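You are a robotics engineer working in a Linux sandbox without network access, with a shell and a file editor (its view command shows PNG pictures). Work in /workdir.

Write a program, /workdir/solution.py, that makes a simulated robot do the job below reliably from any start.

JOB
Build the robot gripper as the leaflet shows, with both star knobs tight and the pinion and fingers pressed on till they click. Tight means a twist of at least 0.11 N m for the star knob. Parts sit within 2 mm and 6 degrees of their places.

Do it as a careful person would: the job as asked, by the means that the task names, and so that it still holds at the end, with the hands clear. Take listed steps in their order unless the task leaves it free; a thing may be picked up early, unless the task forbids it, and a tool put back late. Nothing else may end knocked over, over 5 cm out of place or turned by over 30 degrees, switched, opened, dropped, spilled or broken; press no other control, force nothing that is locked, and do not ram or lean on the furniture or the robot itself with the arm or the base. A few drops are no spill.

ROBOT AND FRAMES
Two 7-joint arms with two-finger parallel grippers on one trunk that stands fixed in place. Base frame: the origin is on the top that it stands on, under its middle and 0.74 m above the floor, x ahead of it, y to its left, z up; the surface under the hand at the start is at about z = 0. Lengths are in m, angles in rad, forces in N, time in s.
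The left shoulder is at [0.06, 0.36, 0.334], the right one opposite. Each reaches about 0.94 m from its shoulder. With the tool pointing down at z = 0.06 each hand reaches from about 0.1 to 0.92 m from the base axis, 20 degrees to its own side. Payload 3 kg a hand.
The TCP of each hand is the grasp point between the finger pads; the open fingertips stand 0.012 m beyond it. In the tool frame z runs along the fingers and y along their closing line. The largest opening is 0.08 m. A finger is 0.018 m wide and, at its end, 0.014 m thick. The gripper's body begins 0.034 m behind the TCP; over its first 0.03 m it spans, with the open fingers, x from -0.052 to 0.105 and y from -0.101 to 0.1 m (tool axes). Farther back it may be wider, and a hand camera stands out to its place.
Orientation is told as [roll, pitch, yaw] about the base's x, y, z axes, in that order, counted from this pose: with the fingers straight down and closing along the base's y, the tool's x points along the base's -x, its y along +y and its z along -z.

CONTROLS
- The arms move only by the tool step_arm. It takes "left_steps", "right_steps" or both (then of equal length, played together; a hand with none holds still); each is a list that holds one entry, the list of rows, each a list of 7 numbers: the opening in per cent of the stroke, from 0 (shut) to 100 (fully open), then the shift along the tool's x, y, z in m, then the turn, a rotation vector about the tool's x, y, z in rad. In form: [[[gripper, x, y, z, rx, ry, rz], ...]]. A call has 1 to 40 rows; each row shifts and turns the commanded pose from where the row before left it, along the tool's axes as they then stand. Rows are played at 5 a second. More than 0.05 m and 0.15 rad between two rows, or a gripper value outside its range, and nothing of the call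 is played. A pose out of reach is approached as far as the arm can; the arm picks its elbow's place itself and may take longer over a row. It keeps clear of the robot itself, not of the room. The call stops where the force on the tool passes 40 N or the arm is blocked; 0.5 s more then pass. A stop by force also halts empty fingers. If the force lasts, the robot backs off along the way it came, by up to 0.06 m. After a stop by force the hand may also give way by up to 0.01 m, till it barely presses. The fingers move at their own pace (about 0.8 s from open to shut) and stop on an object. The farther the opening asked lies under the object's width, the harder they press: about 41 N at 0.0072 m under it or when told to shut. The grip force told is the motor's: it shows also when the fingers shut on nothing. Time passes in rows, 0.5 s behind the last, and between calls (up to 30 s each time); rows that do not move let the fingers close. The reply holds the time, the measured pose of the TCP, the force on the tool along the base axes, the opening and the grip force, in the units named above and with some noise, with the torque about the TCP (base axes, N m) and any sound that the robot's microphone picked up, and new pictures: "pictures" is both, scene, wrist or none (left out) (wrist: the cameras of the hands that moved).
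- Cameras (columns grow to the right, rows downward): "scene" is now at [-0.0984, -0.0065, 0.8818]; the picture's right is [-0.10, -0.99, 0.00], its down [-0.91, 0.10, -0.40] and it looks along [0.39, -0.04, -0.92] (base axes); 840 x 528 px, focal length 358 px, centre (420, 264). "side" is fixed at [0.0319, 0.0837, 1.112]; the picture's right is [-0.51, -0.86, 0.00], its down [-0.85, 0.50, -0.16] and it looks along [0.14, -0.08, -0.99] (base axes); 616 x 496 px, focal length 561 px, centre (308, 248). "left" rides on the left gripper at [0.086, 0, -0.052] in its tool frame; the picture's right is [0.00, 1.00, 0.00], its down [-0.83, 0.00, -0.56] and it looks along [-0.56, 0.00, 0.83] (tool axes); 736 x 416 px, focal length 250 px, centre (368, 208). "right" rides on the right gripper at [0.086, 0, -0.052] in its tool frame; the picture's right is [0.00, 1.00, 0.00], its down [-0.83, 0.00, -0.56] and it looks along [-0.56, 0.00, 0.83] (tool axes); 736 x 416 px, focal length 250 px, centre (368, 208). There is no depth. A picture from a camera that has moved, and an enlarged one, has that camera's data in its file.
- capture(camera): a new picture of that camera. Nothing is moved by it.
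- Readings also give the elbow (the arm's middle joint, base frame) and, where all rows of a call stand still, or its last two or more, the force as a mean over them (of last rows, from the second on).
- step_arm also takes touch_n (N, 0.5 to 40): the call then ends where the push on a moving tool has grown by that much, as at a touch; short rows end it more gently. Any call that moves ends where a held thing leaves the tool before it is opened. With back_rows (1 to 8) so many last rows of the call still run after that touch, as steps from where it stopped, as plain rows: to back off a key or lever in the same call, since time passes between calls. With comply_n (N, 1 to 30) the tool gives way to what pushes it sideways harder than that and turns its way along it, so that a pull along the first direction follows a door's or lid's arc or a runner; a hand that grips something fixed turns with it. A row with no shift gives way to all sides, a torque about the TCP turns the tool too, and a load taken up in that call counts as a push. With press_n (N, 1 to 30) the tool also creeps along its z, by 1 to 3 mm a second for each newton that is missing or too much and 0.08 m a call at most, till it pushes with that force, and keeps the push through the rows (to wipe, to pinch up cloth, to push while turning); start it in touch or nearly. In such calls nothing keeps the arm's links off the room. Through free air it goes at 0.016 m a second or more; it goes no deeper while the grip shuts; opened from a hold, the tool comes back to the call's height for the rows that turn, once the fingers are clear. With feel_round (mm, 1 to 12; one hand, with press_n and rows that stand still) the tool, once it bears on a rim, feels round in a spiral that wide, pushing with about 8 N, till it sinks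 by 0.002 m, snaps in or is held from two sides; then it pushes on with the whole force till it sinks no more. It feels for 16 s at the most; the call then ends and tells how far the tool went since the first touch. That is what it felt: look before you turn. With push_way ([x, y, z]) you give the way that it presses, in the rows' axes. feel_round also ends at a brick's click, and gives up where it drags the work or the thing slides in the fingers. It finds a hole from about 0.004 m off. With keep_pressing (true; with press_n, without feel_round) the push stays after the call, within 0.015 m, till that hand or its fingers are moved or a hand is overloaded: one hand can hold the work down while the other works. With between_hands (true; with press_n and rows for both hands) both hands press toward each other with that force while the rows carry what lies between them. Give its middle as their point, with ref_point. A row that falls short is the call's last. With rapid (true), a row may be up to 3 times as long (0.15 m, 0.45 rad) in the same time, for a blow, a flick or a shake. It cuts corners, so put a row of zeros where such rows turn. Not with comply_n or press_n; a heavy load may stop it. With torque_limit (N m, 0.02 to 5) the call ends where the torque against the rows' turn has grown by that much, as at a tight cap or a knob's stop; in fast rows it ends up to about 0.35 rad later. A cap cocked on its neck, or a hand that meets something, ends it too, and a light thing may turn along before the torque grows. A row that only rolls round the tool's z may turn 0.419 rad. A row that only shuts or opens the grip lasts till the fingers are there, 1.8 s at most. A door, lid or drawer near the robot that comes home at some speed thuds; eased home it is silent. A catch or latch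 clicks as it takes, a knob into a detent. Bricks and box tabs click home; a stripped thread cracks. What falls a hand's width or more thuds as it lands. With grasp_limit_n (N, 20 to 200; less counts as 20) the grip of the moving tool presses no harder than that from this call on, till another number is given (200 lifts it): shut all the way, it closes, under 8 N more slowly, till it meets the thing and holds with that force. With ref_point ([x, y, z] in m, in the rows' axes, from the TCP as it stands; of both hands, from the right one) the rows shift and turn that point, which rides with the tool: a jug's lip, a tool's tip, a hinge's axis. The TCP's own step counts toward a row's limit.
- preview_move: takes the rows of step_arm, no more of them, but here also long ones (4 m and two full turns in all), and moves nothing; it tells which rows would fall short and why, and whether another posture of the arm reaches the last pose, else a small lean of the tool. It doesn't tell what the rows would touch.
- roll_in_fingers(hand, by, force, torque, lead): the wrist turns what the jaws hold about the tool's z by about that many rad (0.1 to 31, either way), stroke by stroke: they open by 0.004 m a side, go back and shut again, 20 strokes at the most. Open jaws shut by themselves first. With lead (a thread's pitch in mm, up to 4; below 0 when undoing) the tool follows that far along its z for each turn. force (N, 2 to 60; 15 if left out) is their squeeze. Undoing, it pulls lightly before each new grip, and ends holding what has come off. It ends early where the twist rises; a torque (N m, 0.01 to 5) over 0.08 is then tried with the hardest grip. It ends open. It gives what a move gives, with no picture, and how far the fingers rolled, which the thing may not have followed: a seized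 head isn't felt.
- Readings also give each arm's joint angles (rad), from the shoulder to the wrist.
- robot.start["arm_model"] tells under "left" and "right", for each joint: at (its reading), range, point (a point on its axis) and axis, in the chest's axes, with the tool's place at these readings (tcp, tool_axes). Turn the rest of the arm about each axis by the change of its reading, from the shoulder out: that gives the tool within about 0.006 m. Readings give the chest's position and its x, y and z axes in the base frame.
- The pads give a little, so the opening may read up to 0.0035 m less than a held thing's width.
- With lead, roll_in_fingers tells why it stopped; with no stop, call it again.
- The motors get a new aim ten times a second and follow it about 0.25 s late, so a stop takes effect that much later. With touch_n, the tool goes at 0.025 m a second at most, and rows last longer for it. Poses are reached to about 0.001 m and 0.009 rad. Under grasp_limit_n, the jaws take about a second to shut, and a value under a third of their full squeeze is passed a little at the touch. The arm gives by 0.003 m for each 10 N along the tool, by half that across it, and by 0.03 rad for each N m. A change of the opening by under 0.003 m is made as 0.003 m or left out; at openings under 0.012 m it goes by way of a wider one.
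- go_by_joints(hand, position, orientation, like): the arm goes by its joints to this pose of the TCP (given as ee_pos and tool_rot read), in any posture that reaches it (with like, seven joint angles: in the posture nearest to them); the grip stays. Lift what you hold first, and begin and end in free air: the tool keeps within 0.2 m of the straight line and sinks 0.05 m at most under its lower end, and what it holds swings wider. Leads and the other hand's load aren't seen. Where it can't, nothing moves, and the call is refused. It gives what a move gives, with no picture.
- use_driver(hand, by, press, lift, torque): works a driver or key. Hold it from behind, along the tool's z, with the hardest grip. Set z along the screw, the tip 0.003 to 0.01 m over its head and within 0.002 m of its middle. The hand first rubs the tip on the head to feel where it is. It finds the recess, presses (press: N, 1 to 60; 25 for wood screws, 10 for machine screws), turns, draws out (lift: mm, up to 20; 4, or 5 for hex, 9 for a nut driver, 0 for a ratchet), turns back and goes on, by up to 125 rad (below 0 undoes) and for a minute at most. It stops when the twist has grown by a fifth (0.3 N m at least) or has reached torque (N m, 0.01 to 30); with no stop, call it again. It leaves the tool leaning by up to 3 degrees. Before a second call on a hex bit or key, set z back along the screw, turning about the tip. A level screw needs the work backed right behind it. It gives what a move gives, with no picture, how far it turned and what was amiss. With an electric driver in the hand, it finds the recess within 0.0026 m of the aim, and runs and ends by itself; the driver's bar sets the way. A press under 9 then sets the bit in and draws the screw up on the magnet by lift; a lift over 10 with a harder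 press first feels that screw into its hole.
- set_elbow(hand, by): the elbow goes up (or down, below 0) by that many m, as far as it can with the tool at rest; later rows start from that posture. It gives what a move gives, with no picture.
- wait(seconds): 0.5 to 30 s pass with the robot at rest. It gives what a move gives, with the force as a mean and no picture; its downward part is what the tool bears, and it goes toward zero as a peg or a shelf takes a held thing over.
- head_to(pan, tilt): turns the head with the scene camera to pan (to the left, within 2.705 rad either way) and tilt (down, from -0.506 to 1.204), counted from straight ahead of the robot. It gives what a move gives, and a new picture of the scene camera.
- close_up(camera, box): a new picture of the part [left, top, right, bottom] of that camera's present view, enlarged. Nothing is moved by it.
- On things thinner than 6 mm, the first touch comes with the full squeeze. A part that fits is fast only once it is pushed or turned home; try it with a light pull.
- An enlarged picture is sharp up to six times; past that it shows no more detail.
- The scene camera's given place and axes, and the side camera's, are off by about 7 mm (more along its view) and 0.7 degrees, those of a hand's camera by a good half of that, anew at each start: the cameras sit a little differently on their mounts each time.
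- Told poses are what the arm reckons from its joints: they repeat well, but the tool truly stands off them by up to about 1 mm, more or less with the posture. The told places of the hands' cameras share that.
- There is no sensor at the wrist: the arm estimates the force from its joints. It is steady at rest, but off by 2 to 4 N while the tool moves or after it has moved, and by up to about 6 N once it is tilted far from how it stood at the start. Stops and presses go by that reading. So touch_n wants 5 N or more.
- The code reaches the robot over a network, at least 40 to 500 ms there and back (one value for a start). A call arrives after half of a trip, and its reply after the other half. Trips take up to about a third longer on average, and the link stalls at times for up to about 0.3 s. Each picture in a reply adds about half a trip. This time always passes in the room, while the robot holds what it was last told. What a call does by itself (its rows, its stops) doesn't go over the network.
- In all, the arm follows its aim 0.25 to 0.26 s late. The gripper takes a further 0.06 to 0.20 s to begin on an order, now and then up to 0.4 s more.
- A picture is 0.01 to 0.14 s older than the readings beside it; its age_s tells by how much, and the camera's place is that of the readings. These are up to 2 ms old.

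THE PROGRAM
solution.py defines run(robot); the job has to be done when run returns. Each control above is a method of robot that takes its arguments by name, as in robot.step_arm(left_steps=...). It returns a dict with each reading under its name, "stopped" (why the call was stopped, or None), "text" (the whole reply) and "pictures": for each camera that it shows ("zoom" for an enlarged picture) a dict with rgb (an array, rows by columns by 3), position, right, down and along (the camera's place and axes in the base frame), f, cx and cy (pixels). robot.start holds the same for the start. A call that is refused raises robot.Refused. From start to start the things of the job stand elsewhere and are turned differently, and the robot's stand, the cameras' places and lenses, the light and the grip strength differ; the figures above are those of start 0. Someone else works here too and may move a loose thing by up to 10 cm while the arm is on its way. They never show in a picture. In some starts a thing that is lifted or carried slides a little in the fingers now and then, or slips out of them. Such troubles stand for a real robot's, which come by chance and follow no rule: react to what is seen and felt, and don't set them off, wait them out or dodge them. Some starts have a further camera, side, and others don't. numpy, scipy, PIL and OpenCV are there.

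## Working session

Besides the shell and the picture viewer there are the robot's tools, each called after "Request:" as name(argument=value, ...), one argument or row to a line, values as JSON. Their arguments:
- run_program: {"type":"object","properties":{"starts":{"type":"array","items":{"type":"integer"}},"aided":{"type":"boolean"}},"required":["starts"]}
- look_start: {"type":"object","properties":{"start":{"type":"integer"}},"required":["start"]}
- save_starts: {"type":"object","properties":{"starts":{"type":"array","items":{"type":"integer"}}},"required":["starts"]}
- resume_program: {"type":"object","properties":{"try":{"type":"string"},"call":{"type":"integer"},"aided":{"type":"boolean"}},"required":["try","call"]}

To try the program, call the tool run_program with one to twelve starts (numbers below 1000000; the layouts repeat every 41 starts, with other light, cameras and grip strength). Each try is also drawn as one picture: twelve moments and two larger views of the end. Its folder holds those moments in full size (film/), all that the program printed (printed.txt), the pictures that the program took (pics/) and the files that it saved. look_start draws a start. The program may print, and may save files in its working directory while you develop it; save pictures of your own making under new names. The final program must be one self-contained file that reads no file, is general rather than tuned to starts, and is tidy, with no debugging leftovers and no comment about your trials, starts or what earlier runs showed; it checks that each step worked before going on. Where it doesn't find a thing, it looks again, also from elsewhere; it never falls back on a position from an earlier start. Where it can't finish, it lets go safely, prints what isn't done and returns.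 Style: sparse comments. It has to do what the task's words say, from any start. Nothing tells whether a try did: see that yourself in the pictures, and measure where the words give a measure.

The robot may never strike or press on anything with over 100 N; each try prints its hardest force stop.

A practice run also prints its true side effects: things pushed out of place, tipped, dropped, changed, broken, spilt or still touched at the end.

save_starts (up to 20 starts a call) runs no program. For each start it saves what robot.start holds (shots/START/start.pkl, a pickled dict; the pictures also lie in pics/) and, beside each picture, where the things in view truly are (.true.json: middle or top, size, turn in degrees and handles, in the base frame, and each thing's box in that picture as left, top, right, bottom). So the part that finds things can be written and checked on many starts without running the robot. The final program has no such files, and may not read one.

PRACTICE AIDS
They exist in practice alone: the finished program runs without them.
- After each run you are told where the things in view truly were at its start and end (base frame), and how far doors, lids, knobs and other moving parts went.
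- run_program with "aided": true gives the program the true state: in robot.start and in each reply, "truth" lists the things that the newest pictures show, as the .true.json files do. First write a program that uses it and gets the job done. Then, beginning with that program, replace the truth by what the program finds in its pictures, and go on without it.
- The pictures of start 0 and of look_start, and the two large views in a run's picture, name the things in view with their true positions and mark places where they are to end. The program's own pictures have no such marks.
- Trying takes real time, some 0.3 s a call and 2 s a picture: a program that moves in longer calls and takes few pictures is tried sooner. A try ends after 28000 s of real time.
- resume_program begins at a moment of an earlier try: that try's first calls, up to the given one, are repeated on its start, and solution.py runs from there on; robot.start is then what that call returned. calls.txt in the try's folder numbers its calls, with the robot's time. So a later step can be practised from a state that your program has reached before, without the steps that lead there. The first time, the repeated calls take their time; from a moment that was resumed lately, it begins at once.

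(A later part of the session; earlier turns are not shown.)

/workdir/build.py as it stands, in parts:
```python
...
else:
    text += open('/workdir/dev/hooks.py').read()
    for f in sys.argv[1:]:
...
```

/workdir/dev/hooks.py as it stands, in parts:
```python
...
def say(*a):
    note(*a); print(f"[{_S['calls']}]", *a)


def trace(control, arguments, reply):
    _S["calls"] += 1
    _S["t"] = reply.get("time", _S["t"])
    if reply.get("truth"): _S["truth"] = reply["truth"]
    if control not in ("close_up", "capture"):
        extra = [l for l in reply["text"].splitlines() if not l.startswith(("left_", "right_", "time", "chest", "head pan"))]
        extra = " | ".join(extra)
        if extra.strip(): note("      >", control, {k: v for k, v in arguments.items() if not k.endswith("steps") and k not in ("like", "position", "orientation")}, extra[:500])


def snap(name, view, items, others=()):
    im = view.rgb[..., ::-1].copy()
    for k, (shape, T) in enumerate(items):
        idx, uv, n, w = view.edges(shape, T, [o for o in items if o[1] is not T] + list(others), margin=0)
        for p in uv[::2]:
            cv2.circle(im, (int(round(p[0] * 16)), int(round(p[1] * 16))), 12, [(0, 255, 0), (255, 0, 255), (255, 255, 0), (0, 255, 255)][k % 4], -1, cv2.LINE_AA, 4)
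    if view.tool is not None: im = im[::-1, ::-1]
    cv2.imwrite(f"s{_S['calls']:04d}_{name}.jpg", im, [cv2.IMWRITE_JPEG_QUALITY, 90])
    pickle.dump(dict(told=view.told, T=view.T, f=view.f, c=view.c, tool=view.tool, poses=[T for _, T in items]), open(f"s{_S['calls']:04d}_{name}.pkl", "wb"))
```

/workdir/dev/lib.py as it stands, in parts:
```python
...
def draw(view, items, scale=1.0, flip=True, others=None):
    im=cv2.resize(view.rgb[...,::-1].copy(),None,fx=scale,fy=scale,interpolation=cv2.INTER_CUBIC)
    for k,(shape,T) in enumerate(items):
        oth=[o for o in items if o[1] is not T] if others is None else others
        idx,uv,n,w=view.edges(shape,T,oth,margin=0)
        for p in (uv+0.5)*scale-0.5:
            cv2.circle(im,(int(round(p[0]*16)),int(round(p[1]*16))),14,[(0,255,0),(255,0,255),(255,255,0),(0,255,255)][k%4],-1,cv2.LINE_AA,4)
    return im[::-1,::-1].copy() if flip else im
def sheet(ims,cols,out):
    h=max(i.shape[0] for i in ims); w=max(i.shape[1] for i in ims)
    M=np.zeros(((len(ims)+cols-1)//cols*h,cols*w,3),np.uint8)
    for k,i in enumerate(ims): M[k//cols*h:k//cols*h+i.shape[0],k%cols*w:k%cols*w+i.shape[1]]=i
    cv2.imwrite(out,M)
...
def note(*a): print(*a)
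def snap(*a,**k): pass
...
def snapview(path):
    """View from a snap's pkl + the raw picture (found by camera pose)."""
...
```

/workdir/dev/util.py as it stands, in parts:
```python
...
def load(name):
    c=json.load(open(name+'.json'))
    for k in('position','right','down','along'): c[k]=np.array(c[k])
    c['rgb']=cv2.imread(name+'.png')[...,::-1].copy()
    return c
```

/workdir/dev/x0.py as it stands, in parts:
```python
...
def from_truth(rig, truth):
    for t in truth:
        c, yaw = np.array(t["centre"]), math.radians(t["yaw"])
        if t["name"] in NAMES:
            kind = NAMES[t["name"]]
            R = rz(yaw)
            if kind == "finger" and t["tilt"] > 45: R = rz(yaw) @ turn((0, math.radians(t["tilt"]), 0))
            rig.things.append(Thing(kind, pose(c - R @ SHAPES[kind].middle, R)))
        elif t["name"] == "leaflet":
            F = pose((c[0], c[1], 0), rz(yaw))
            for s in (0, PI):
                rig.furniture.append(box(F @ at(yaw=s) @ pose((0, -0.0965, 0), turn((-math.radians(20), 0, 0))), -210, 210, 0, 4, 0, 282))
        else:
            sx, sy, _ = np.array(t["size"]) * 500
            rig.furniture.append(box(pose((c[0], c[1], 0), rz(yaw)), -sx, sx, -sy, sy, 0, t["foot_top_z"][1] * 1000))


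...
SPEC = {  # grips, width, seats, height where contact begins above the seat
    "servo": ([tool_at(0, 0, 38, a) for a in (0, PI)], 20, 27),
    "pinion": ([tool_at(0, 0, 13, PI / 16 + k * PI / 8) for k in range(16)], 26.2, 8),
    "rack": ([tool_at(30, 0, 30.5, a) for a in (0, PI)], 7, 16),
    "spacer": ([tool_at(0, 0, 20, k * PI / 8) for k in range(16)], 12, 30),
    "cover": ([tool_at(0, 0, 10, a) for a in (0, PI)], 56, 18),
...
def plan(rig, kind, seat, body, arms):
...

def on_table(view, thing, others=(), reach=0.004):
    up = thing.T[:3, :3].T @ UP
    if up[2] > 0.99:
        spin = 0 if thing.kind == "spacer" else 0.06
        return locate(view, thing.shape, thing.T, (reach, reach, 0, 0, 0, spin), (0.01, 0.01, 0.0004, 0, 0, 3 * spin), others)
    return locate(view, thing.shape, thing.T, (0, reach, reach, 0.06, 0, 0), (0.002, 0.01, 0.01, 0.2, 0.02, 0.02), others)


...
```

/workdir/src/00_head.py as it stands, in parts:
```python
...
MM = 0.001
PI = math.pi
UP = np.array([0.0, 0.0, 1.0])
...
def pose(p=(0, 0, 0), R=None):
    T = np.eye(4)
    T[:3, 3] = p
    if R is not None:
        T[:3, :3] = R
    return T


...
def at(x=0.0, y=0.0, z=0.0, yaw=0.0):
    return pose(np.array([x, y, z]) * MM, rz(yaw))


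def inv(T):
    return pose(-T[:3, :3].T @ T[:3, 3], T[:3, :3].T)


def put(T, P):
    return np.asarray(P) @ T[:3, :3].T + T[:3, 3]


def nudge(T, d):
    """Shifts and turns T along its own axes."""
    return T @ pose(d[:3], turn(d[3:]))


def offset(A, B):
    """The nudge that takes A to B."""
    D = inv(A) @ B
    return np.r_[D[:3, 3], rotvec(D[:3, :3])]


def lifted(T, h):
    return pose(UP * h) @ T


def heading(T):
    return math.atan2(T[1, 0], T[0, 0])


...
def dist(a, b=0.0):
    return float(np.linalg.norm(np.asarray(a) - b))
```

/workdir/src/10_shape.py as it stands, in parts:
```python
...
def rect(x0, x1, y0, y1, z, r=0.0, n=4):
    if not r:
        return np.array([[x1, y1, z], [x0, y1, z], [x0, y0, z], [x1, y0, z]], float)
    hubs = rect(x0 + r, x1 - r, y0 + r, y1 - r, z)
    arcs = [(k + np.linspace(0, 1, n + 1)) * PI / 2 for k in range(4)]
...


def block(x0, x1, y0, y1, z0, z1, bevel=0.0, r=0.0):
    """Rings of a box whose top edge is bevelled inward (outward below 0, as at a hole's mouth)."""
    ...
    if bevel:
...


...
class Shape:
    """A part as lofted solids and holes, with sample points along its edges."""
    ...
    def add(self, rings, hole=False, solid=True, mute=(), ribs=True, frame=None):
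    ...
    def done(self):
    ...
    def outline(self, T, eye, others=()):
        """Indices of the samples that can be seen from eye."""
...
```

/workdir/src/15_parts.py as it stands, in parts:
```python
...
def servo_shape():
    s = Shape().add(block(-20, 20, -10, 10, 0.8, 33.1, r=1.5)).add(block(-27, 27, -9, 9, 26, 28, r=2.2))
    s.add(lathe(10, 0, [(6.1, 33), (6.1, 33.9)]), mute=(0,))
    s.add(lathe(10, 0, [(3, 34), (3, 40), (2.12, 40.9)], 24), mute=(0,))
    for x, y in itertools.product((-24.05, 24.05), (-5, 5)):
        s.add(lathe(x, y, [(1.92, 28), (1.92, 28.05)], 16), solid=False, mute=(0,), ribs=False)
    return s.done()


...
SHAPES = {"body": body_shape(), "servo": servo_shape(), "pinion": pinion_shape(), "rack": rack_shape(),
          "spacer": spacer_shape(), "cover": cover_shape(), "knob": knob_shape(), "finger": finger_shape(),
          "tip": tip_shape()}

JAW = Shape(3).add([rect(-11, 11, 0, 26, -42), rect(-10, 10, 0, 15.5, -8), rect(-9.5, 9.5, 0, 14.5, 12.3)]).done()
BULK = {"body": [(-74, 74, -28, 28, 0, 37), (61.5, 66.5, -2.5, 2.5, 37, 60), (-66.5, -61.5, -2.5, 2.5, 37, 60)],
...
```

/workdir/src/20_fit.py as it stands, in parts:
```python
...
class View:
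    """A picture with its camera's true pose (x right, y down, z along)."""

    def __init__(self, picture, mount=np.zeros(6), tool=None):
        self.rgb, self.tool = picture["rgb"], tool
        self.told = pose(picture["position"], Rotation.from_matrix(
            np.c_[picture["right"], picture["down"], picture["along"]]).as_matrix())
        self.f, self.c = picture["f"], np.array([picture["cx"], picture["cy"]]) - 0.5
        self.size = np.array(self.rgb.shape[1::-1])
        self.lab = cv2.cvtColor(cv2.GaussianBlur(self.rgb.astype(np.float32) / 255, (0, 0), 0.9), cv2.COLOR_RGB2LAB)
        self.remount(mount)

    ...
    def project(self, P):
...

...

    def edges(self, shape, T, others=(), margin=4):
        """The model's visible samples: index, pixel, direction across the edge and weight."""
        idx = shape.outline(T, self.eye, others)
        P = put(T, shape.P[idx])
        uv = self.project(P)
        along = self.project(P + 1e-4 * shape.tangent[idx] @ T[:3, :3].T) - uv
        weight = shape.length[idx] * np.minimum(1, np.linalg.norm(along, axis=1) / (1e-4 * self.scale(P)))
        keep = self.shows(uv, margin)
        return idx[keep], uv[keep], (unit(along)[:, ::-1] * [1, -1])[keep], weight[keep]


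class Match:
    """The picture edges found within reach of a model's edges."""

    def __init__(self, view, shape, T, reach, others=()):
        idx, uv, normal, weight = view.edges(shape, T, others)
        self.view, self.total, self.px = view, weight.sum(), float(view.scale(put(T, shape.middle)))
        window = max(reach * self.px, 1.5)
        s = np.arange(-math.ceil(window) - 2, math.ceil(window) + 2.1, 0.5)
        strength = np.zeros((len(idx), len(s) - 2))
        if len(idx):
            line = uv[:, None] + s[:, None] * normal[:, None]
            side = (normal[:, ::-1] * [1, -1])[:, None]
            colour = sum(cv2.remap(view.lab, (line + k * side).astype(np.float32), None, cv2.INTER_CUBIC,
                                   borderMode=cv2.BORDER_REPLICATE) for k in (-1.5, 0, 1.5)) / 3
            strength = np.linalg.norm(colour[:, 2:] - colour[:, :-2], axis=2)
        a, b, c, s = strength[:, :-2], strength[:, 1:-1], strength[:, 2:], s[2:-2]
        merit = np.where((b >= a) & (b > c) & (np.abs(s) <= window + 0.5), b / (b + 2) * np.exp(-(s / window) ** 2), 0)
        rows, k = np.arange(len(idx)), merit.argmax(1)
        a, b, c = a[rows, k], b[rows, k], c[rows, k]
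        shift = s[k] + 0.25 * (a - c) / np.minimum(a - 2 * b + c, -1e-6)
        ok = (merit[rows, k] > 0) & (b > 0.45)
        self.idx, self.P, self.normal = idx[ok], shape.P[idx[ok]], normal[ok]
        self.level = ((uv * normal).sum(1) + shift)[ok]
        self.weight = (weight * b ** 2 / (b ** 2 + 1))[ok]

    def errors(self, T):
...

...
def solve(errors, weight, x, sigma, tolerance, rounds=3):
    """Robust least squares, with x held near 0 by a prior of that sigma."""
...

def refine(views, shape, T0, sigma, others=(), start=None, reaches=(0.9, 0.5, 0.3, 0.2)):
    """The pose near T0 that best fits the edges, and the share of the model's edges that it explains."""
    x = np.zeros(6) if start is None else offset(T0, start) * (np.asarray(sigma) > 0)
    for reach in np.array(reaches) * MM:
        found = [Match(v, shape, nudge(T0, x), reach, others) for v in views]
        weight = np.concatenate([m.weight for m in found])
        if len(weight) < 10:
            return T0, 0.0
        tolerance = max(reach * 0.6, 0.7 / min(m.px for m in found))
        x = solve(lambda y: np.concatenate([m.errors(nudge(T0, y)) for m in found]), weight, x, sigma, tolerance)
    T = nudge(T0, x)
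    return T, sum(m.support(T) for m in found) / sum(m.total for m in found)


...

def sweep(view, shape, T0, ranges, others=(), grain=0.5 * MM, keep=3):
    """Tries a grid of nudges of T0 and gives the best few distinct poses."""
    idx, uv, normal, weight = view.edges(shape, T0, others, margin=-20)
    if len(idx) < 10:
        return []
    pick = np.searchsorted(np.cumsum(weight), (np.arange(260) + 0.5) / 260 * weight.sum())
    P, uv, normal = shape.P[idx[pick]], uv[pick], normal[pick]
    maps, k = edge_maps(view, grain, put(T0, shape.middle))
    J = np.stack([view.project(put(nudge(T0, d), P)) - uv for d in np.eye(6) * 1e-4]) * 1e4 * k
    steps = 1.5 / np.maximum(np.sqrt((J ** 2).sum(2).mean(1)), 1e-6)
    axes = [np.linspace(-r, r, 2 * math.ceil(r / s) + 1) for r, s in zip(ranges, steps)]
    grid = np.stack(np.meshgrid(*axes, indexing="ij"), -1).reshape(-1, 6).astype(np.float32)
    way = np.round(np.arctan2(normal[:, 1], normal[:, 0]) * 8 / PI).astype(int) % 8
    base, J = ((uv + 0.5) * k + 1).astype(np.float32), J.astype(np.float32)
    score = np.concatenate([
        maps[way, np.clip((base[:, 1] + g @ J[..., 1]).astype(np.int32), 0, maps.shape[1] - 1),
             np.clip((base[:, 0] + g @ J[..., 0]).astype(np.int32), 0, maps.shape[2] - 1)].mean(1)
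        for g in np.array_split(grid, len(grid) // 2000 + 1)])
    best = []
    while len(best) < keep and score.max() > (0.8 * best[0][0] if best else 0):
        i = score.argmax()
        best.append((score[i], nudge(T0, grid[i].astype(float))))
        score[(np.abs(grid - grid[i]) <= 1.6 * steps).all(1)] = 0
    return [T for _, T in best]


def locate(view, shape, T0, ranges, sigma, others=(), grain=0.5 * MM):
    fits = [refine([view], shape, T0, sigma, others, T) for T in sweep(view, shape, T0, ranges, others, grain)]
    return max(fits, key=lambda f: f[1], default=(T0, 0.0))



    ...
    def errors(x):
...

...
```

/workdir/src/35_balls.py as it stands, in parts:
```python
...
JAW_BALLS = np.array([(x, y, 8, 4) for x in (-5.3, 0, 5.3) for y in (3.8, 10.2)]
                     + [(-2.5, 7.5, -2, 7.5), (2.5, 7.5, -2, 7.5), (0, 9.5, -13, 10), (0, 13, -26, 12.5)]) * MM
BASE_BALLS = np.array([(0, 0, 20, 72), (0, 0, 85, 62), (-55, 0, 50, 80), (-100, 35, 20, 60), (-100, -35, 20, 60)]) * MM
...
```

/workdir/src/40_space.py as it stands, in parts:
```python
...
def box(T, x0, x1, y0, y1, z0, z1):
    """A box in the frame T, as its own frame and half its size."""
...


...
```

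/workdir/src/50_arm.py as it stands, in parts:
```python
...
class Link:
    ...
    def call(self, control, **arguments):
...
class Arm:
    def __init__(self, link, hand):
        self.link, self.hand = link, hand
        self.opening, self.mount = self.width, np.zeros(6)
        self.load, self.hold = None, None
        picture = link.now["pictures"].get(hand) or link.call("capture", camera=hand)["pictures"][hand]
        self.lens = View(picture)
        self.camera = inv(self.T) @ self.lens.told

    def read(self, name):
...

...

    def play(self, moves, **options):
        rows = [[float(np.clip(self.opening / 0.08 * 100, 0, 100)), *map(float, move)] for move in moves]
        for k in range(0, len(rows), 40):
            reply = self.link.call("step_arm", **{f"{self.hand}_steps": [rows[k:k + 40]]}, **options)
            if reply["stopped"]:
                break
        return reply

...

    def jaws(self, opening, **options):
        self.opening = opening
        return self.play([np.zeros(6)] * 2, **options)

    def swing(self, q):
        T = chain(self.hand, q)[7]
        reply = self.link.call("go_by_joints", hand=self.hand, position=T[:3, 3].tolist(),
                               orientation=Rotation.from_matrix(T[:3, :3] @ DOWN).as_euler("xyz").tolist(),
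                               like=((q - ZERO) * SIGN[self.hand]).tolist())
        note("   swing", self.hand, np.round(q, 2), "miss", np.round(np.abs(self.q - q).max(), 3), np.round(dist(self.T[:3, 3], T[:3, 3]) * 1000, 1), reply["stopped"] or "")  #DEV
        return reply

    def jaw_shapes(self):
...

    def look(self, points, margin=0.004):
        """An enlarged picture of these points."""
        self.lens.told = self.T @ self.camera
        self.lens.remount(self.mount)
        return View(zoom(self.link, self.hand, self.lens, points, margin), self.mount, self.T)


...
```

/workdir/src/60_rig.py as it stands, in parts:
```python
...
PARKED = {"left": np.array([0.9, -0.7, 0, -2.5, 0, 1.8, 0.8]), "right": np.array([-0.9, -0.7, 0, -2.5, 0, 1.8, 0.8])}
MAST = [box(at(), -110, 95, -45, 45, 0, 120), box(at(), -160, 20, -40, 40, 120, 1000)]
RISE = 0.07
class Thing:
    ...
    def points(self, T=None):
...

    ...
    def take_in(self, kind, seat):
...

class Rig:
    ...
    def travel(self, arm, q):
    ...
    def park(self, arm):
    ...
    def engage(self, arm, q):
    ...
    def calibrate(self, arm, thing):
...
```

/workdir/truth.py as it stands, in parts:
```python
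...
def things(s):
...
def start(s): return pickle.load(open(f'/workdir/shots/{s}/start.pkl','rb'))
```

View /workdir/v/a.png

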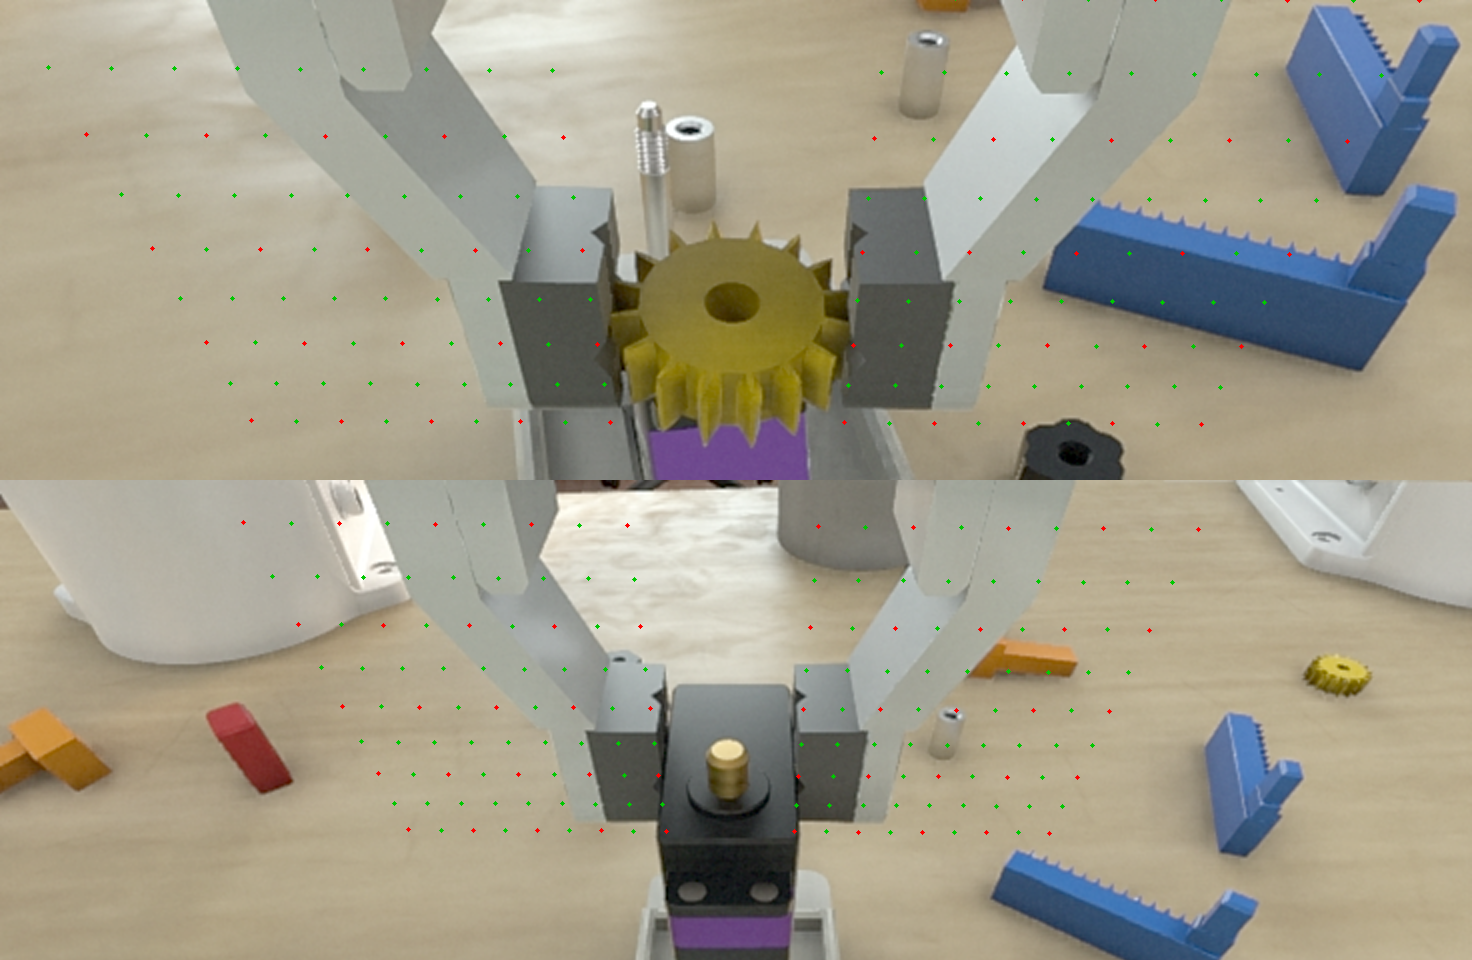

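View /workdir/v/b.png

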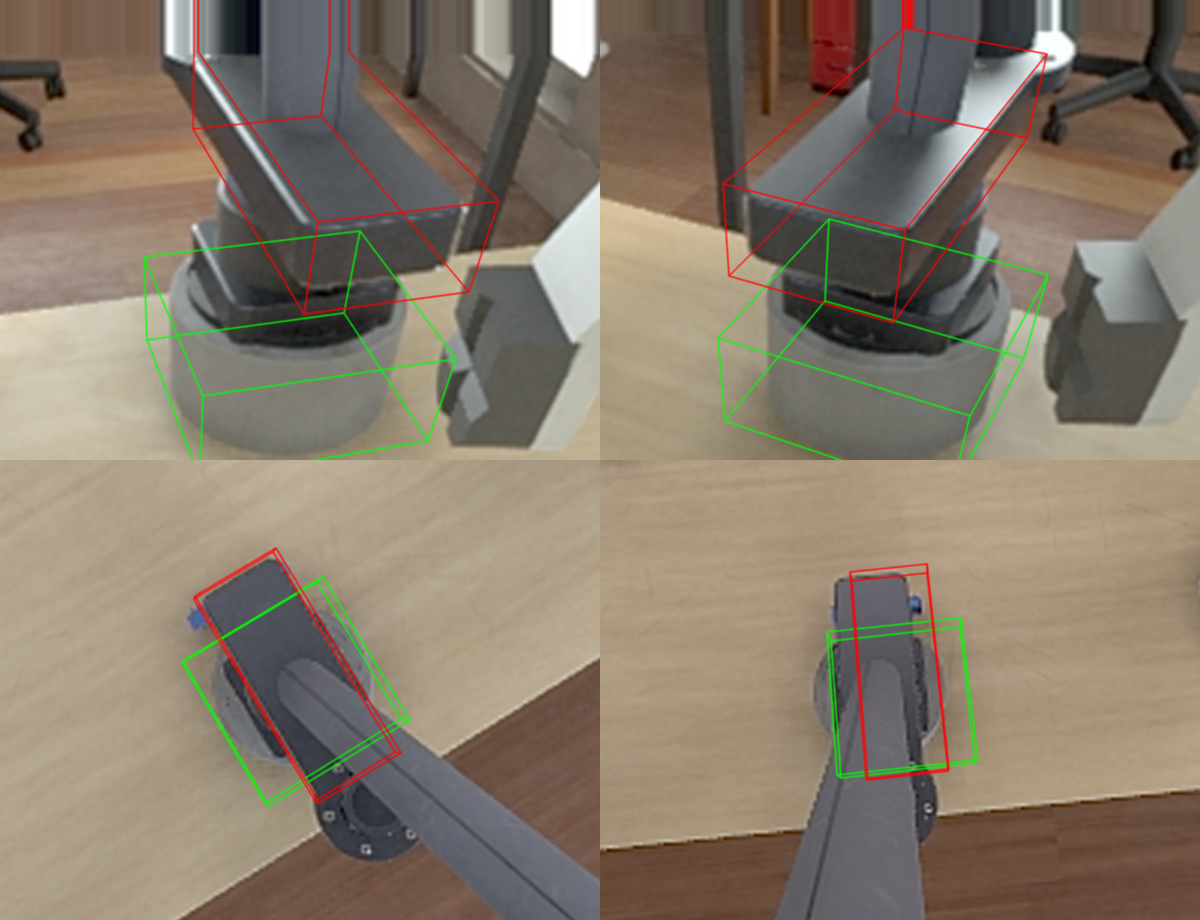

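```bash
cd /workdir; python - <<'EOF'
s=open('src/15_parts.py').read()
a=s.index('JAW = Shape(3)'); b=s.index('BULK =')
s=s[:a]+'''JAW = (Shape(3).add([rect(-9.3, 9.3, 0.2, 16, -4.5), rect(-9.3, 9.3, 0.2, 14.5, 12.3)])
       .add([rect(-10, 10, 10, 29, -40), rect(-10, 10, 14, 28, -20), rect(-9.3, 9.3, 8, 16, -4.5)]).done())
'''+s[b:]
s=s.replace('''    for x, y in itertools.product((-24.05''','''    s.add(block(-20.02, 20.02, -10.02, 10.02, BAND0, BAND1, r=1.5), solid=False, ribs=False)
    for x, y in itertools.product((-24.05''')
open('src/15_parts.py','w').write(s.replace('BAND0','9').replace('BAND1','20'))
s=open('src/35_balls.py').read()
s=s.replace("[(-2.5, 7.5, -2, 7.5), (2.5, 7.5, -2, 7.5), (0, 9.5, -13, 10), (0, 13, -26, 12.5)]","[(-2.5, 7.5, 0, 7.5), (2.5, 7.5, 0, 7.5), (0, 15, -11, 9.5), (0, 19, -25, 11)]")
open('src/35_balls.py','w').write(s)
s=open('src/50_arm.py').read()
s=s.replace("self.load, self.hold = None, None\n","self.load, self.hold, self.aim = None, None, self.T\n")
a=s.index('    def play('); b=s.index('    def jaws(')
s=s[:a]+'''    def play(self, poses, **options):
        """Plays one row for each of these poses, and keeps track of the commanded pose."""
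        for k in range(0, len(poses), 40):
            path = [self.aim] + poses[k:k + 40]
            rows = [[min(self.opening / 0.08, 1) * 100, *offset(a, b).tolist()] for a, b in zip(path, path[1:])]
            reply = self.link.call("step_arm", **{f"{self.hand}_steps": [rows]}, **options)
            self.aim = self.T if reply["stopped"] or "press_n" in options else path[-1]
            note("   rows", len(rows), "miss", np.round(offset(path[-1], self.T) * 1000, 1), "F", self.read("contact_force"), "w", self.width)  #DEV
            if reply["stopped"]:
                break
        return reply

    def line(self, A, B, pace):
        d = offset(A, B)
        n = max(1, math.ceil(max(dist(d[:3]) / pace, dist(d[3:]) / min(5 * pace, 0.14))))
        return [nudge(A, d * k / n) for k in range(1, n + 1)]

    def glide(self, T, pace=0.025, **options):
        """A straight move, at that pace in m a row."""
        return self.play(self.line(self.aim, T, pace), **options)

    def settle(self, T, pace=0.015, **options):
        """A straight move whose last row is large enough to get past the arm's dead band."""
        near = nudge(lifted(T, 1.5 * MM), (0, 0, 0, 0, 0, 0.012))
        return self.play(self.line(self.aim, near, pace) + [near, T], **options)

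'''+s[b:]
s=s.replace("return self.play([np.zeros(6)] * 2, **options)","return self.play([self.aim] * 2, **options)")
s=s.replace('''        note("   swing"''','''        self.aim = self.T if reply["stopped"] else T
        note("   swing"''')
open('src/50_arm.py','w').write(s)
s=open('src/60_rig.py').read()
s=s.replace("MAST = [box(at(), -110, 95, -45, 45, 0, 120), box(at(), -160, 20, -40, 40, 120, 1000)]","MAST = [box(at(), -110, 80, -50, 50, 0, 115), box(at(), -160, 22, -40, 40, 115, 1000)]")
open('src/60_rig.py','w').write(s)
s=open('dev/hooks.py').read()
s=s.replace('"time", "chest", "head pan"','"time", "chest", "head pan", "left joints", "right joints"')
open('dev/hooks.py','w').write(s)
EOF
cat > dev/t12.py <<'EOF'
from lib import *
v,P=snapview('/workdir/runs/011_start25/s0048_left_servo.pkl')
ims=[]
for k in range(4):
    v=View(load(f'/workdir/runs/010_start0/servo_{k}'),np.array([-1.65,3.39,1.68,1.7,7.9,0.8])*MM)
    S=SHAPES['servo']; T,q=locate(v,S,at(271,49,0,np.radians(151)),(.003,.003,0,0,0,.05),(.01,.01,.001,0,0,.1))
    # colour profile up the near end/side
    out=[]
    for P in ((20.02,0),(-20.02,0),(0,10.02),(0,-10.02)):
        if (put(inv(T),v.eye)[:2]-np.array(P)*MM)@np.array(P)<=0.3: continue
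        z=np.arange(0,26,0.1); uv=v.project(put(T,np.c_[0*z+P[0],0*z+P[1],z]*MM)).astype(np.float32)
        a=cv2.remap(v.lab,uv[None],None,cv2.INTER_LINEAR)[0][:,1]; m=z[a>(a.max()+a.min())/2]; out.append((P,m.min().round(1),m.max().round(1),a.max().round(1)))
    print(round(q,2),out); ims.append(draw(v,[(S,T)]))
sheet(ims,2,'/workdir/v/a.png')
EOF
cd dev; python t12.py
```

```text
0.65 [((20.02, 0), np.float64(0.0), np.float64(25.9), np.float32(2.7)), ((0, -10.02), np.float64(11.7), np.float64(24.8), np.float32(17.7))]
0.86 []
0.63 [((0, 10.02), np.float64(11.8), np.float64(24.7), np.float32(15.3))]
0.59 [((0, 10.02), np.float64(11.7), np.float64(24.8), np.float32(22.5))]
```

View /workdir/v/a.png

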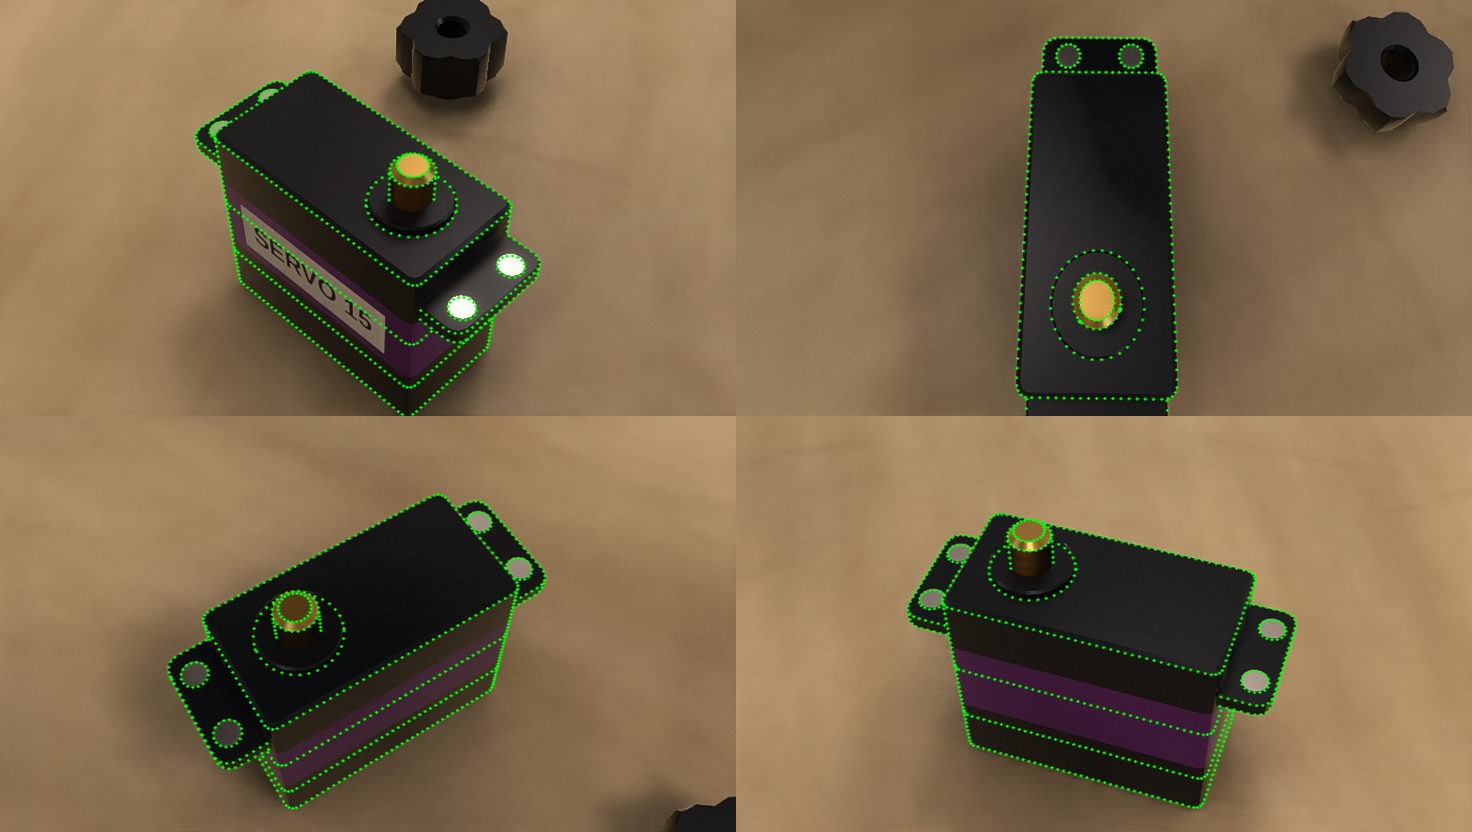

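```bash
cd /workdir; sed -i 's/block(-20.02, 20.02, -10.02, 10.02, 9, 20, r=1.5)/block(-20.1, 20.1, -10.1, 10.1, 11.6, 24.7, r=1.5)/' src/15_parts.py
python - <<'EOF'
s=open('src/20_fit.py').read()
s=s.replace("def refine(views, shape, T0, sigma, others=(), start=None,","def refine(views, shape, T0, sigma, start=None,")
s=s.replace("Match(v, shape, nudge(T0, x), reach, others)","Match(v, shape, nudge(T0, x), reach)")
s=s.replace("def __init__(self, view, shape, T, reach, others=()):\n        idx, uv, normal, weight = view.edges(shape, T, others)","def __init__(self, view, shape, T, reach):\n        idx, uv, normal, weight = view.edges(shape, T)")
s=s.replace("def edges(self, shape, T, others=(), margin=4):","def edges(self, shape, T, margin=4):").replace("shape.outline(T, self.eye, others)","shape.outline(T, self.eye, self.screens)")
s=s.replace("def __init__(self, picture, mount=np.zeros(6), tool=None):\n        self.rgb, self.tool = picture[\"rgb\"], tool","def __init__(self, picture, mount=np.zeros(6), tool=None, screens=()):\n        self.rgb, self.tool, self.screens = picture[\"rgb\"], tool, list(screens)")
s=s.replace("def sweep(view, shape, T0, ranges, others=(), grain","def sweep(view, shape, T0, ranges, grain").replace("view.edges(shape, T0, others, margin=-20)","view.edges(shape, T0, margin=-20)")
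s=s.replace("def locate(view, shape, T0, ranges, sigma, others=(), grain=0.5 * MM):\n    fits = [refine([view], shape, T0, sigma, others, T) for T in sweep(view, shape, T0, ranges, others, grain)]","def locate(view, shape, T0, ranges, sigma, grain=0.5 * MM):\n    fits = [refine([view], shape, T0, sigma, T) for T in sweep(view, shape, T0, ranges, grain)]")
s=s.replace('"""A picture with its camera\'s true pose (x right, y down, z along)."""','"""A picture, its camera\'s true pose (x right, y down, z along) and the shapes that screen things in it."""')
open('src/20_fit.py','w').write(s)
s=open('src/50_arm.py').read()
s=s.replace('''    def look(self, points, margin=0.004):''','''    def look(self, points, margin=0.004, screens=()):''').replace("self.mount, self.T)\n","self.mount, self.T,\n                    self.jaw_shapes() + list(screens))\n")
open('src/50_arm.py','w').write(s)
s=open('dev/hooks.py').read()
s=s.replace('''def snap(name, view, items, others=()):
    im = view.rgb[..., ::-1].copy()
''','''def snap(name, view, items):
    im = view.rgb[..., ::-1].copy()
''').replace("view.edges(shape, T, [o for o in items if o[1] is not T] + list(others), margin=0)","view.edges(shape, T, margin=0)")
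open('dev/hooks.py','w').write(s)
s=open('dev/lib.py').read()
s=s.replace("view.edges(shape,T,oth,margin=0)","view.edges(shape,T,margin=0)")
open('dev/lib.py','w').write(s)

s=open('dev/x0.py').read()
s=s.replace('''rig.things.append(Thing(kind, pose(c - R @ SHAPES[kind].middle, R)))''','''T = pose(c - R @ SHAPES[kind].middle, R)
            if t["tilt"] < 5: T[2, 3] = 0.012 * (kind == "cover")
            rig.things.append(Thing(kind, T))''')
a=s.index('def on_table(')
s=s[:a]+'''def mm(x): return np.round(np.asarray(x) * 1000, 2)


def on_table(view, thing, reach=0.004):
    up = thing.T[:3, :3].T @ UP
    if up[2] > 0.99:
        spin = 0 if thing.kind == "spacer" else 0.06
        return locate(view, thing.shape, thing.T, (reach, reach, 0, 0, 0, spin), (0.01, 0.01, 0.0003, 0, 0, 3 * spin))
    return locate(view, thing.shape, thing.T, (0, reach, reach, 0.06, 0, 0), (0.002, 0.01, 0.01, 0.2, 0.02, 0.02))


def both(steep, low, thing):
    spin = 0 if thing.kind == "spacer" else 1
    T1, q1 = locate(low, thing.shape, thing.T, (0.0015, 0.001, 0, 0, 0, 0), (0.003, 0.003, 0, 0, 0, 0.05 * spin))
    found = [Match(steep, thing.shape, thing.T, 2e-4), Match(low, thing.shape, T1, 2e-4)]
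    x = solve(lambda y: np.concatenate([m.errors(nudge(thing.T, y)) for m in found]), np.concatenate([m.weight / m.weight.sum() * 20 for m in found]), np.zeros(6), (0.01, 0.01, 0.001, 0, 0, 0.05 * spin), 0.002)
    say("  low", round(q1, 2), mm(offset(thing.T, T1)), "joint", mm(x), "z", mm(nudge(thing.T, x)[2, 3]))
    return nudge(thing.T, x)


def see_held(arm, view, zs=0.0):
    thing = arm.load
    spin = 0 if thing.kind == "spacer" else 1
    return locate(view, thing.shape, arm.T @ arm.hold, (0.0015, 0.0015, zs, 0, 0, 0), (0.002, 0.002, zs, 0.003, 0.003, 0.03 * spin))


def pick(rig, arm, thing, G, width, q, **kw):
    if abs(arm.opening - (width + 12) * MM) > MM: arm.jaws((width + 12) * MM)
    rig.engage(arm, q)
    steep = arm.look(thing.points())
    T, quality = on_table(steep, thing)
    snap("pick_" + thing.kind, steep, [(thing.shape, T)])
    say("pick", thing.kind, arm.hand, round(quality, 2), mm(offset(thing.T, T)))
    thing.T = T
    arm.play(arm.line(arm.aim, lifted(T @ G, 0.04), 0.02) + arm.line(lifted(T @ G, 0.04), T @ G, 0.015))
    low = arm.look(thing.points(), 0.002)
    thing.T = both(steep, low, thing)
    snap("low_" + thing.kind, low, [(thing.shape, thing.T)])
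    arm.jaws(0.0, **kw)
    arm.load, arm.hold = thing, inv(arm.T) @ thing.T
    view = arm.look(thing.points(), 0.002)
    Th, qh = see_held(arm, view)
    snap("shut_" + thing.kind, view, [(thing.shape, Th)])
    say("  width", arm.width, "shut", round(qh, 2), mm(offset(thing.T, Th)), "hold", mm(offset(inv(G), inv(arm.T) @ Th)))
    arm.hold = inv(arm.T) @ Th
    arm.glide(lifted(arm.aim, RISE))


def state(arm, body, S):
    return f"off {np.round(offset(body.T @ S, arm.T @ arm.hold) * 1000, 1)} F {arm.read('contact_force')} M {arm.read('ft_torque')} w {arm.width}"


def bring(rig, kind, seat, body, arms=None, **kw):
    c, arm, thing, G, S, qa, qb = plan(rig, kind, seat, body, arms or rig.arms)
    grips, width, depth = SPEC[kind]
    pick(rig, arm, thing, G, width, qa, **kw)
    rig.travel(arm, qb)
    view = arm.look(thing.points(arm.T @ arm.hold), 0.002)
    Th, qh = see_held(arm, view, 0.001)
    snap("held_" + kind, view, [(thing.shape, Th)])
    say("  held", round(qh, 2), mm(offset(arm.T @ arm.hold, Th)))
    if dist(offset(arm.T @ arm.hold, Th)[:3]) > 0.001: arm.hold = inv(arm.T) @ Th
    steep = arm.look(body.points(), 0.0, [(thing.shape, arm.T @ arm.hold)])
    T, q = on_table(steep, body)
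    snap("steep_" + kind, steep, [(body.shape, T)])
    say("  body", round(q, 2), mm(offset(body.T, T)))
    if q > 0.3: body.T = T
    arm.settle(lifted(body.T @ S, (depth + 4) * MM) @ inv(arm.hold))
    low = arm.look(body.points(), 0.0, [(thing.shape, arm.T @ arm.hold)])
    if kind != "cover": body.T = both(steep, low, body)
    snap("near_" + kind, low, [(body.shape, body.T)])
    arm.settle(lifted(body.T @ S, (depth + 2) * MM) @ inv(arm.hold))
    say("  over", state(arm, body, S))
    return arm, thing, S


def sink(arm, body, S, end, pace=0.001, touch=8, force=10):
    r = arm.glide(lifted(body.T @ S, end * MM) @ inv(arm.hold), pace, touch_n=touch)
    say("  in", state(arm, body, S), bool(r["stopped"]))
    if offset(body.T @ S, arm.T @ arm.hold)[2] > (max(end, 0) + 2.5) * MM:
        snap("blocked", arm.look(arm.load.points(arm.T @ arm.hold), 0.01), [(arm.load.shape, arm.T @ arm.hold)])
        r = arm.play([arm.aim] * 3, press_n=force, feel_round=3)
        say("  felt", state(arm, body, S), tell(r))
    return r


def tell(r):
    return " | ".join(l for l in r["text"].splitlines() if not l.startswith(("left_", "right_", "time", "chest", "head pan", "left joints", "right joints")))[:330]


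def leave(rig, arm, body, S, width, rise=0.07):
    thing = arm.load
    arm.jaws((width + 8) * MM)
    arm.load = None
    rig.things.remove(thing)
    arm.aim = arm.T
    arm.glide(lifted(arm.aim, rise))
    view = arm.look(body.points(), 0, [(thing.shape, body.T @ S)])
    body.T, qb = on_table(view, body, 0.003)
    view.screens[-1] = (body.shape, body.T)
    spin = 0 if thing.kind == "spacer" else 1
    T, q = locate(view, thing.shape, body.T @ S, (0.002, 0.002, 0.004, 0, 0, 0.1 * spin * (thing.kind in ("knob", "pinion"))), (0.002, 0.002, 0.005, 0.03, 0.03, 0.2 * spin))
    snap("left_" + thing.kind, view, [(thing.shape, T)])
    say("  left", thing.kind, round(qb, 2), round(q, 2), mm(offset(body.T @ S, T)))
    body.take_in(thing.kind, S)
'''
open('dev/x0.py','w').write(s)
EOF
cat > dev/x1.py <<'EOF'
def run(robot):
    rig = Rig(robot)
    from_truth(rig, robot.start["truth"])
    body = [t for t in rig.things if t.kind == "body"][0]
    for arm in rig.arms: rig.park(arm)
    for arm in rig.arms:
        rig.calibrate(arm, body)
        say("mount", mm(arm.mount), mm(body.T[:3, 3]), heading(body.T))
    arm, thing, S = bring(rig, "servo", at(-10, 0, 4), body)
    sink(arm, body, S, 8, 0.0015)
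    leave(rig, arm, body, S, 20)
    arm, thing, S = bring(rig, "pinion", at(0, 0, 38), body)
    r = arm.glide(lifted(body.T @ S, -0.002) @ inv(arm.hold), 0.001, touch_n=6)
    say("  in", state(arm, body, S), tell(r))
    for f in (10, 16, 22, 30):
        r = arm.play([arm.aim] * 8, press_n=f)
        say("  press", f, state(arm, body, S), tell(r))
        if "click" in r["text"]: break
    leave(rig, arm, body, S, 26)
    for seat in (at(0, -19, 30), at(0, 19, 30, PI)):
        arm, thing, S = bring(rig, "rack", seat, body)
        sink(arm, body, S, -0.5)
        leave(rig, arm, body, S, 7)
    for seat in (at(64, 0, 30), at(-64, 0, 30)):
        arm, thing, S = bring(rig, "spacer", seat, body)
        sink(arm, body, S, 0.5, 0.0015)
        leave(rig, arm, body, S, 12)
    arm, thing, S = bring(rig, "cover", at(0, 0, 48), body)
    sink(arm, body, S, 0)
    leave(rig, arm, body, S, 56)
    arm, thing, S = bring(rig, "knob", at(64, 0, 53), body)
    r = arm.glide(lifted(body.T @ S, 0.002) @ inv(arm.hold), 0.0007, touch_n=5)
    say("  in", state(arm, body, S), tell(r))
    pickle.dump(dict(hand=arm.hand, hold=arm.hold, S=S, body=body.T, mounts=[a.mount for a in rig.arms], members=body.members), open("state.pkl", "wb"))
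    say("knob set")
    for k in range(3):
        r = rig.link.call("roll_in_fingers", hand=arm.hand, by=31, force=15, torque=0.15, lead=0.8)
        say(" roll", state(arm, body, S), tell(r))
        snap("roll", arm.look(body.points()), [(body.shape, body.T)])
        if "twist" in r["text"]: break
    leave(rig, arm, body, S, 22)
EOF
python build.py dev/x0.py dev/x1.py
```

```text
1150 lines
```

Request:
run_program(
  starts=[25],
  aided=true,
)

```text
start 25: the program crashed; ended at 193 s after 95 calls; force stops 1, the hardest at 40 N; side effects: none; picture: runs/013_start25/film.png
truly, at the start (base frame, m): gripper body middle [0.403, -0.102, 0.03], turned -5.0 degrees; servo middle [0.26, 0.26, 0.021], turned 31.0 degrees; slotted cover middle [0.423, -0.233, 0.015], turned -92.0 degrees; toothed rack middle [0.271, 0.112, 0.018], turned -22.0 degrees; spacer middle [0.23, 0.001, 0.009], turned -39.0 degrees; finger tip middle [0.205, -0.152, 0.014], turned -165.0 degrees; toothed rack middle [0.338, 0.028, 0.018], turned 50.0 degrees; spacer middle [0.26, -0.074, 0.009], turned 111.0 degrees; finger tip middle [0.225, -0.292, 0.014], turned -57.0 degrees; pinion middle [0.188, 0.208, 0.004], turned -87.0 degrees; star knob middle [0.384, -0.031, 0.007], turned 2.0 degrees; gripper finger middle [0.155, 0.055, 0.007], turned 86.0 degrees; star knob middle [0.165, -0.142, 0.007], turned 10.0 degrees; gripper finger middle [0.227, -0.392, 0.007], turned -45.0 degrees; leaflet middle [0.625, -0.076, 0.133], turned -88.0 degrees; carton of orange filament middle [0.46, -0.526, 0.105], turned -85.0 degrees
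truly, at the end (base frame, m): gripper body middle [0.198, 0.211, 0.037], turned 14.0 degrees; servo middle [0.374, -0.093, 0.021], turned -23.0 degrees; slotted cover middle [0.423, -0.234, 0.015], turned -91.0 degrees; toothed rack middle [0.367, 0.047, 0.007], turned -144.0 degrees; spacer middle [0.23, 0.001, 0.009], turned -39.0 degrees; finger tip middle [0.205, -0.152, 0.014], turned -165.0 degrees; toothed rack middle [0.403, -0.152, 0.017], turned 1.0 degrees; spacer middle [0.26, -0.074, 0.009], turned 111.0 degrees; finger tip middle [0.225, -0.292, 0.014], turned -57.0 degrees; pinion middle [0.188, 0.208, 0.004], turned -87.0 degrees; star knob middle [0.384, -0.031, 0.007], turned 2.0 degrees; gripper finger middle [0.155, 0.055, 0.007], turned 86.0 degrees; star knob middle [0.165, -0.142, 0.007], turned 10.0 degrees; gripper finger middle [0.227, -0.392, 0.007], turned -45.0 degrees; leaflet middle [0.625, -0.076, 0.133], turned -88.0 degrees; thumb nut middle [0.3, 0.52, 0.007], turned -90.0 degrees
F [-0.7 -0.5 -0.6] M [0.1  0.15 0.06] w 0.0
[61]   in off [ 0.4  0.  -1.7  1.4 -1.8  2.6] F [-0.6 -1.4 -1.6] M [0.34 0.01 0.14] w 0.0 stops so far: 1, the hardest at 40 N
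[62]   press 10 off [  0.2  -0.1 -34.3   1.4  -1.8   1.6] F [-0.6 -1.2 -1.4] M [-0.03  0.05 -0.04] w 0.0 stops so far: 1, the hardest at 40 N
[63]   press 16 off [ -0.8   0.1 -70.5  -1.4   1.7   2.6] F [-2.4 -6.1 20.1] M [ 0.33  0.39 -0.16] w 0.0 stops so far: 1, the hardest at 40 N
[64]   press 22 off [ -0.8   0.5 -70.5  -1.4   1.7   2.6] F [-2.9 -6.9 22.9] M [ 0.33  0.44 -0.16] w 0.0 stops so far: 1, the hardest at 40 N
[65]   press 30 off [ -1.    1.1 -70.3  -2.6   2.5   2.6] F [-3.4 -8.8 30.7] M [ 0.2   0.56 -0.15] w 0.0 stops so far: 1, the hardest at 40 N
[68]   left pinion 0.04 0.19 [  2.24  -2.01  -3.14  17.12   2.48 117.29]
[71] pick rack right 0.61 [  0.25   0.45   0.01   0.     0.   -13.64]
[73]   low 0.6 [ 0.13 -0.08  0.    0.    0.   -0.63] joint [ 0.07 -0.04  0.08  0.    0.   -0.21] z 0.09
[75]   width 0.0065 shut 0.6 [-0.    0.5   0.    1.    0.97  0.62] hold [ 0.26  0.13 -0.11  4.    0.97  1.43]
[78]   held 0.58 [-0.28  0.34 -0.75 -0.08  0.8  -3.27]
[79]   body 0.06 [-3.62  0.69 -0.27  0.    0.   -1.86]
[81]   low 0.09 [-1.41  1.57  0.    0.    0.    9.75] joint [-0.35  0.97 -0.69  0.    0.    7.37] z -1.49
[82]   over off [ 0.2 -0.  17.7  4.   3.   1.6] F [ 0.1 -1.  -0.1] M [ 0.13  0.03 -0.02] w 0.0065
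[83]   in off [ 0.6 -0.1  1.9  6.   6.   0.6] F [ 2.6 -2.5  5.2] M [0.26 0.55 0.18] w 0.0066 False
[86]   left rack 0.06 0.11 [  1.93   0.15  -0.4   -4.83  10.72 -18.39]
[89] pick rack right 0.66 [-0.43  0.37 -0.03  0.    0.    3.73]
[91]   low 0.55 [-0.65  0.16  0.    0.    0.    0.84] joint [0.32 0.06 0.52 0.   0.   1.22] z 0.49
[93]   width 0.0064 shut 0.6 [-0.04  0.34  0.   -0.71  2.7   3.82] hold [ 0.27  0.64  0.55 -0.7   4.7   1.39]
Traceback (most recent call last):
  File "solution.py", line 1130, in run
    arm, thing, S = bring(rig, "rack", seat, body)
                    ~~~~~^^^^^^^^^^^^^^^^^^^^^^^^^
  File "solution.py", line 1059, in bring
    rig.travel(arm, qb)
    ~~~~~~~~~~^^^^^^^^^
  File "solution.py", line 863, in travel
    raise Trouble(f"the {arm.hand} arm was stopped on its way")
<run_path>.Trouble: the right arm was stopped on its way
```

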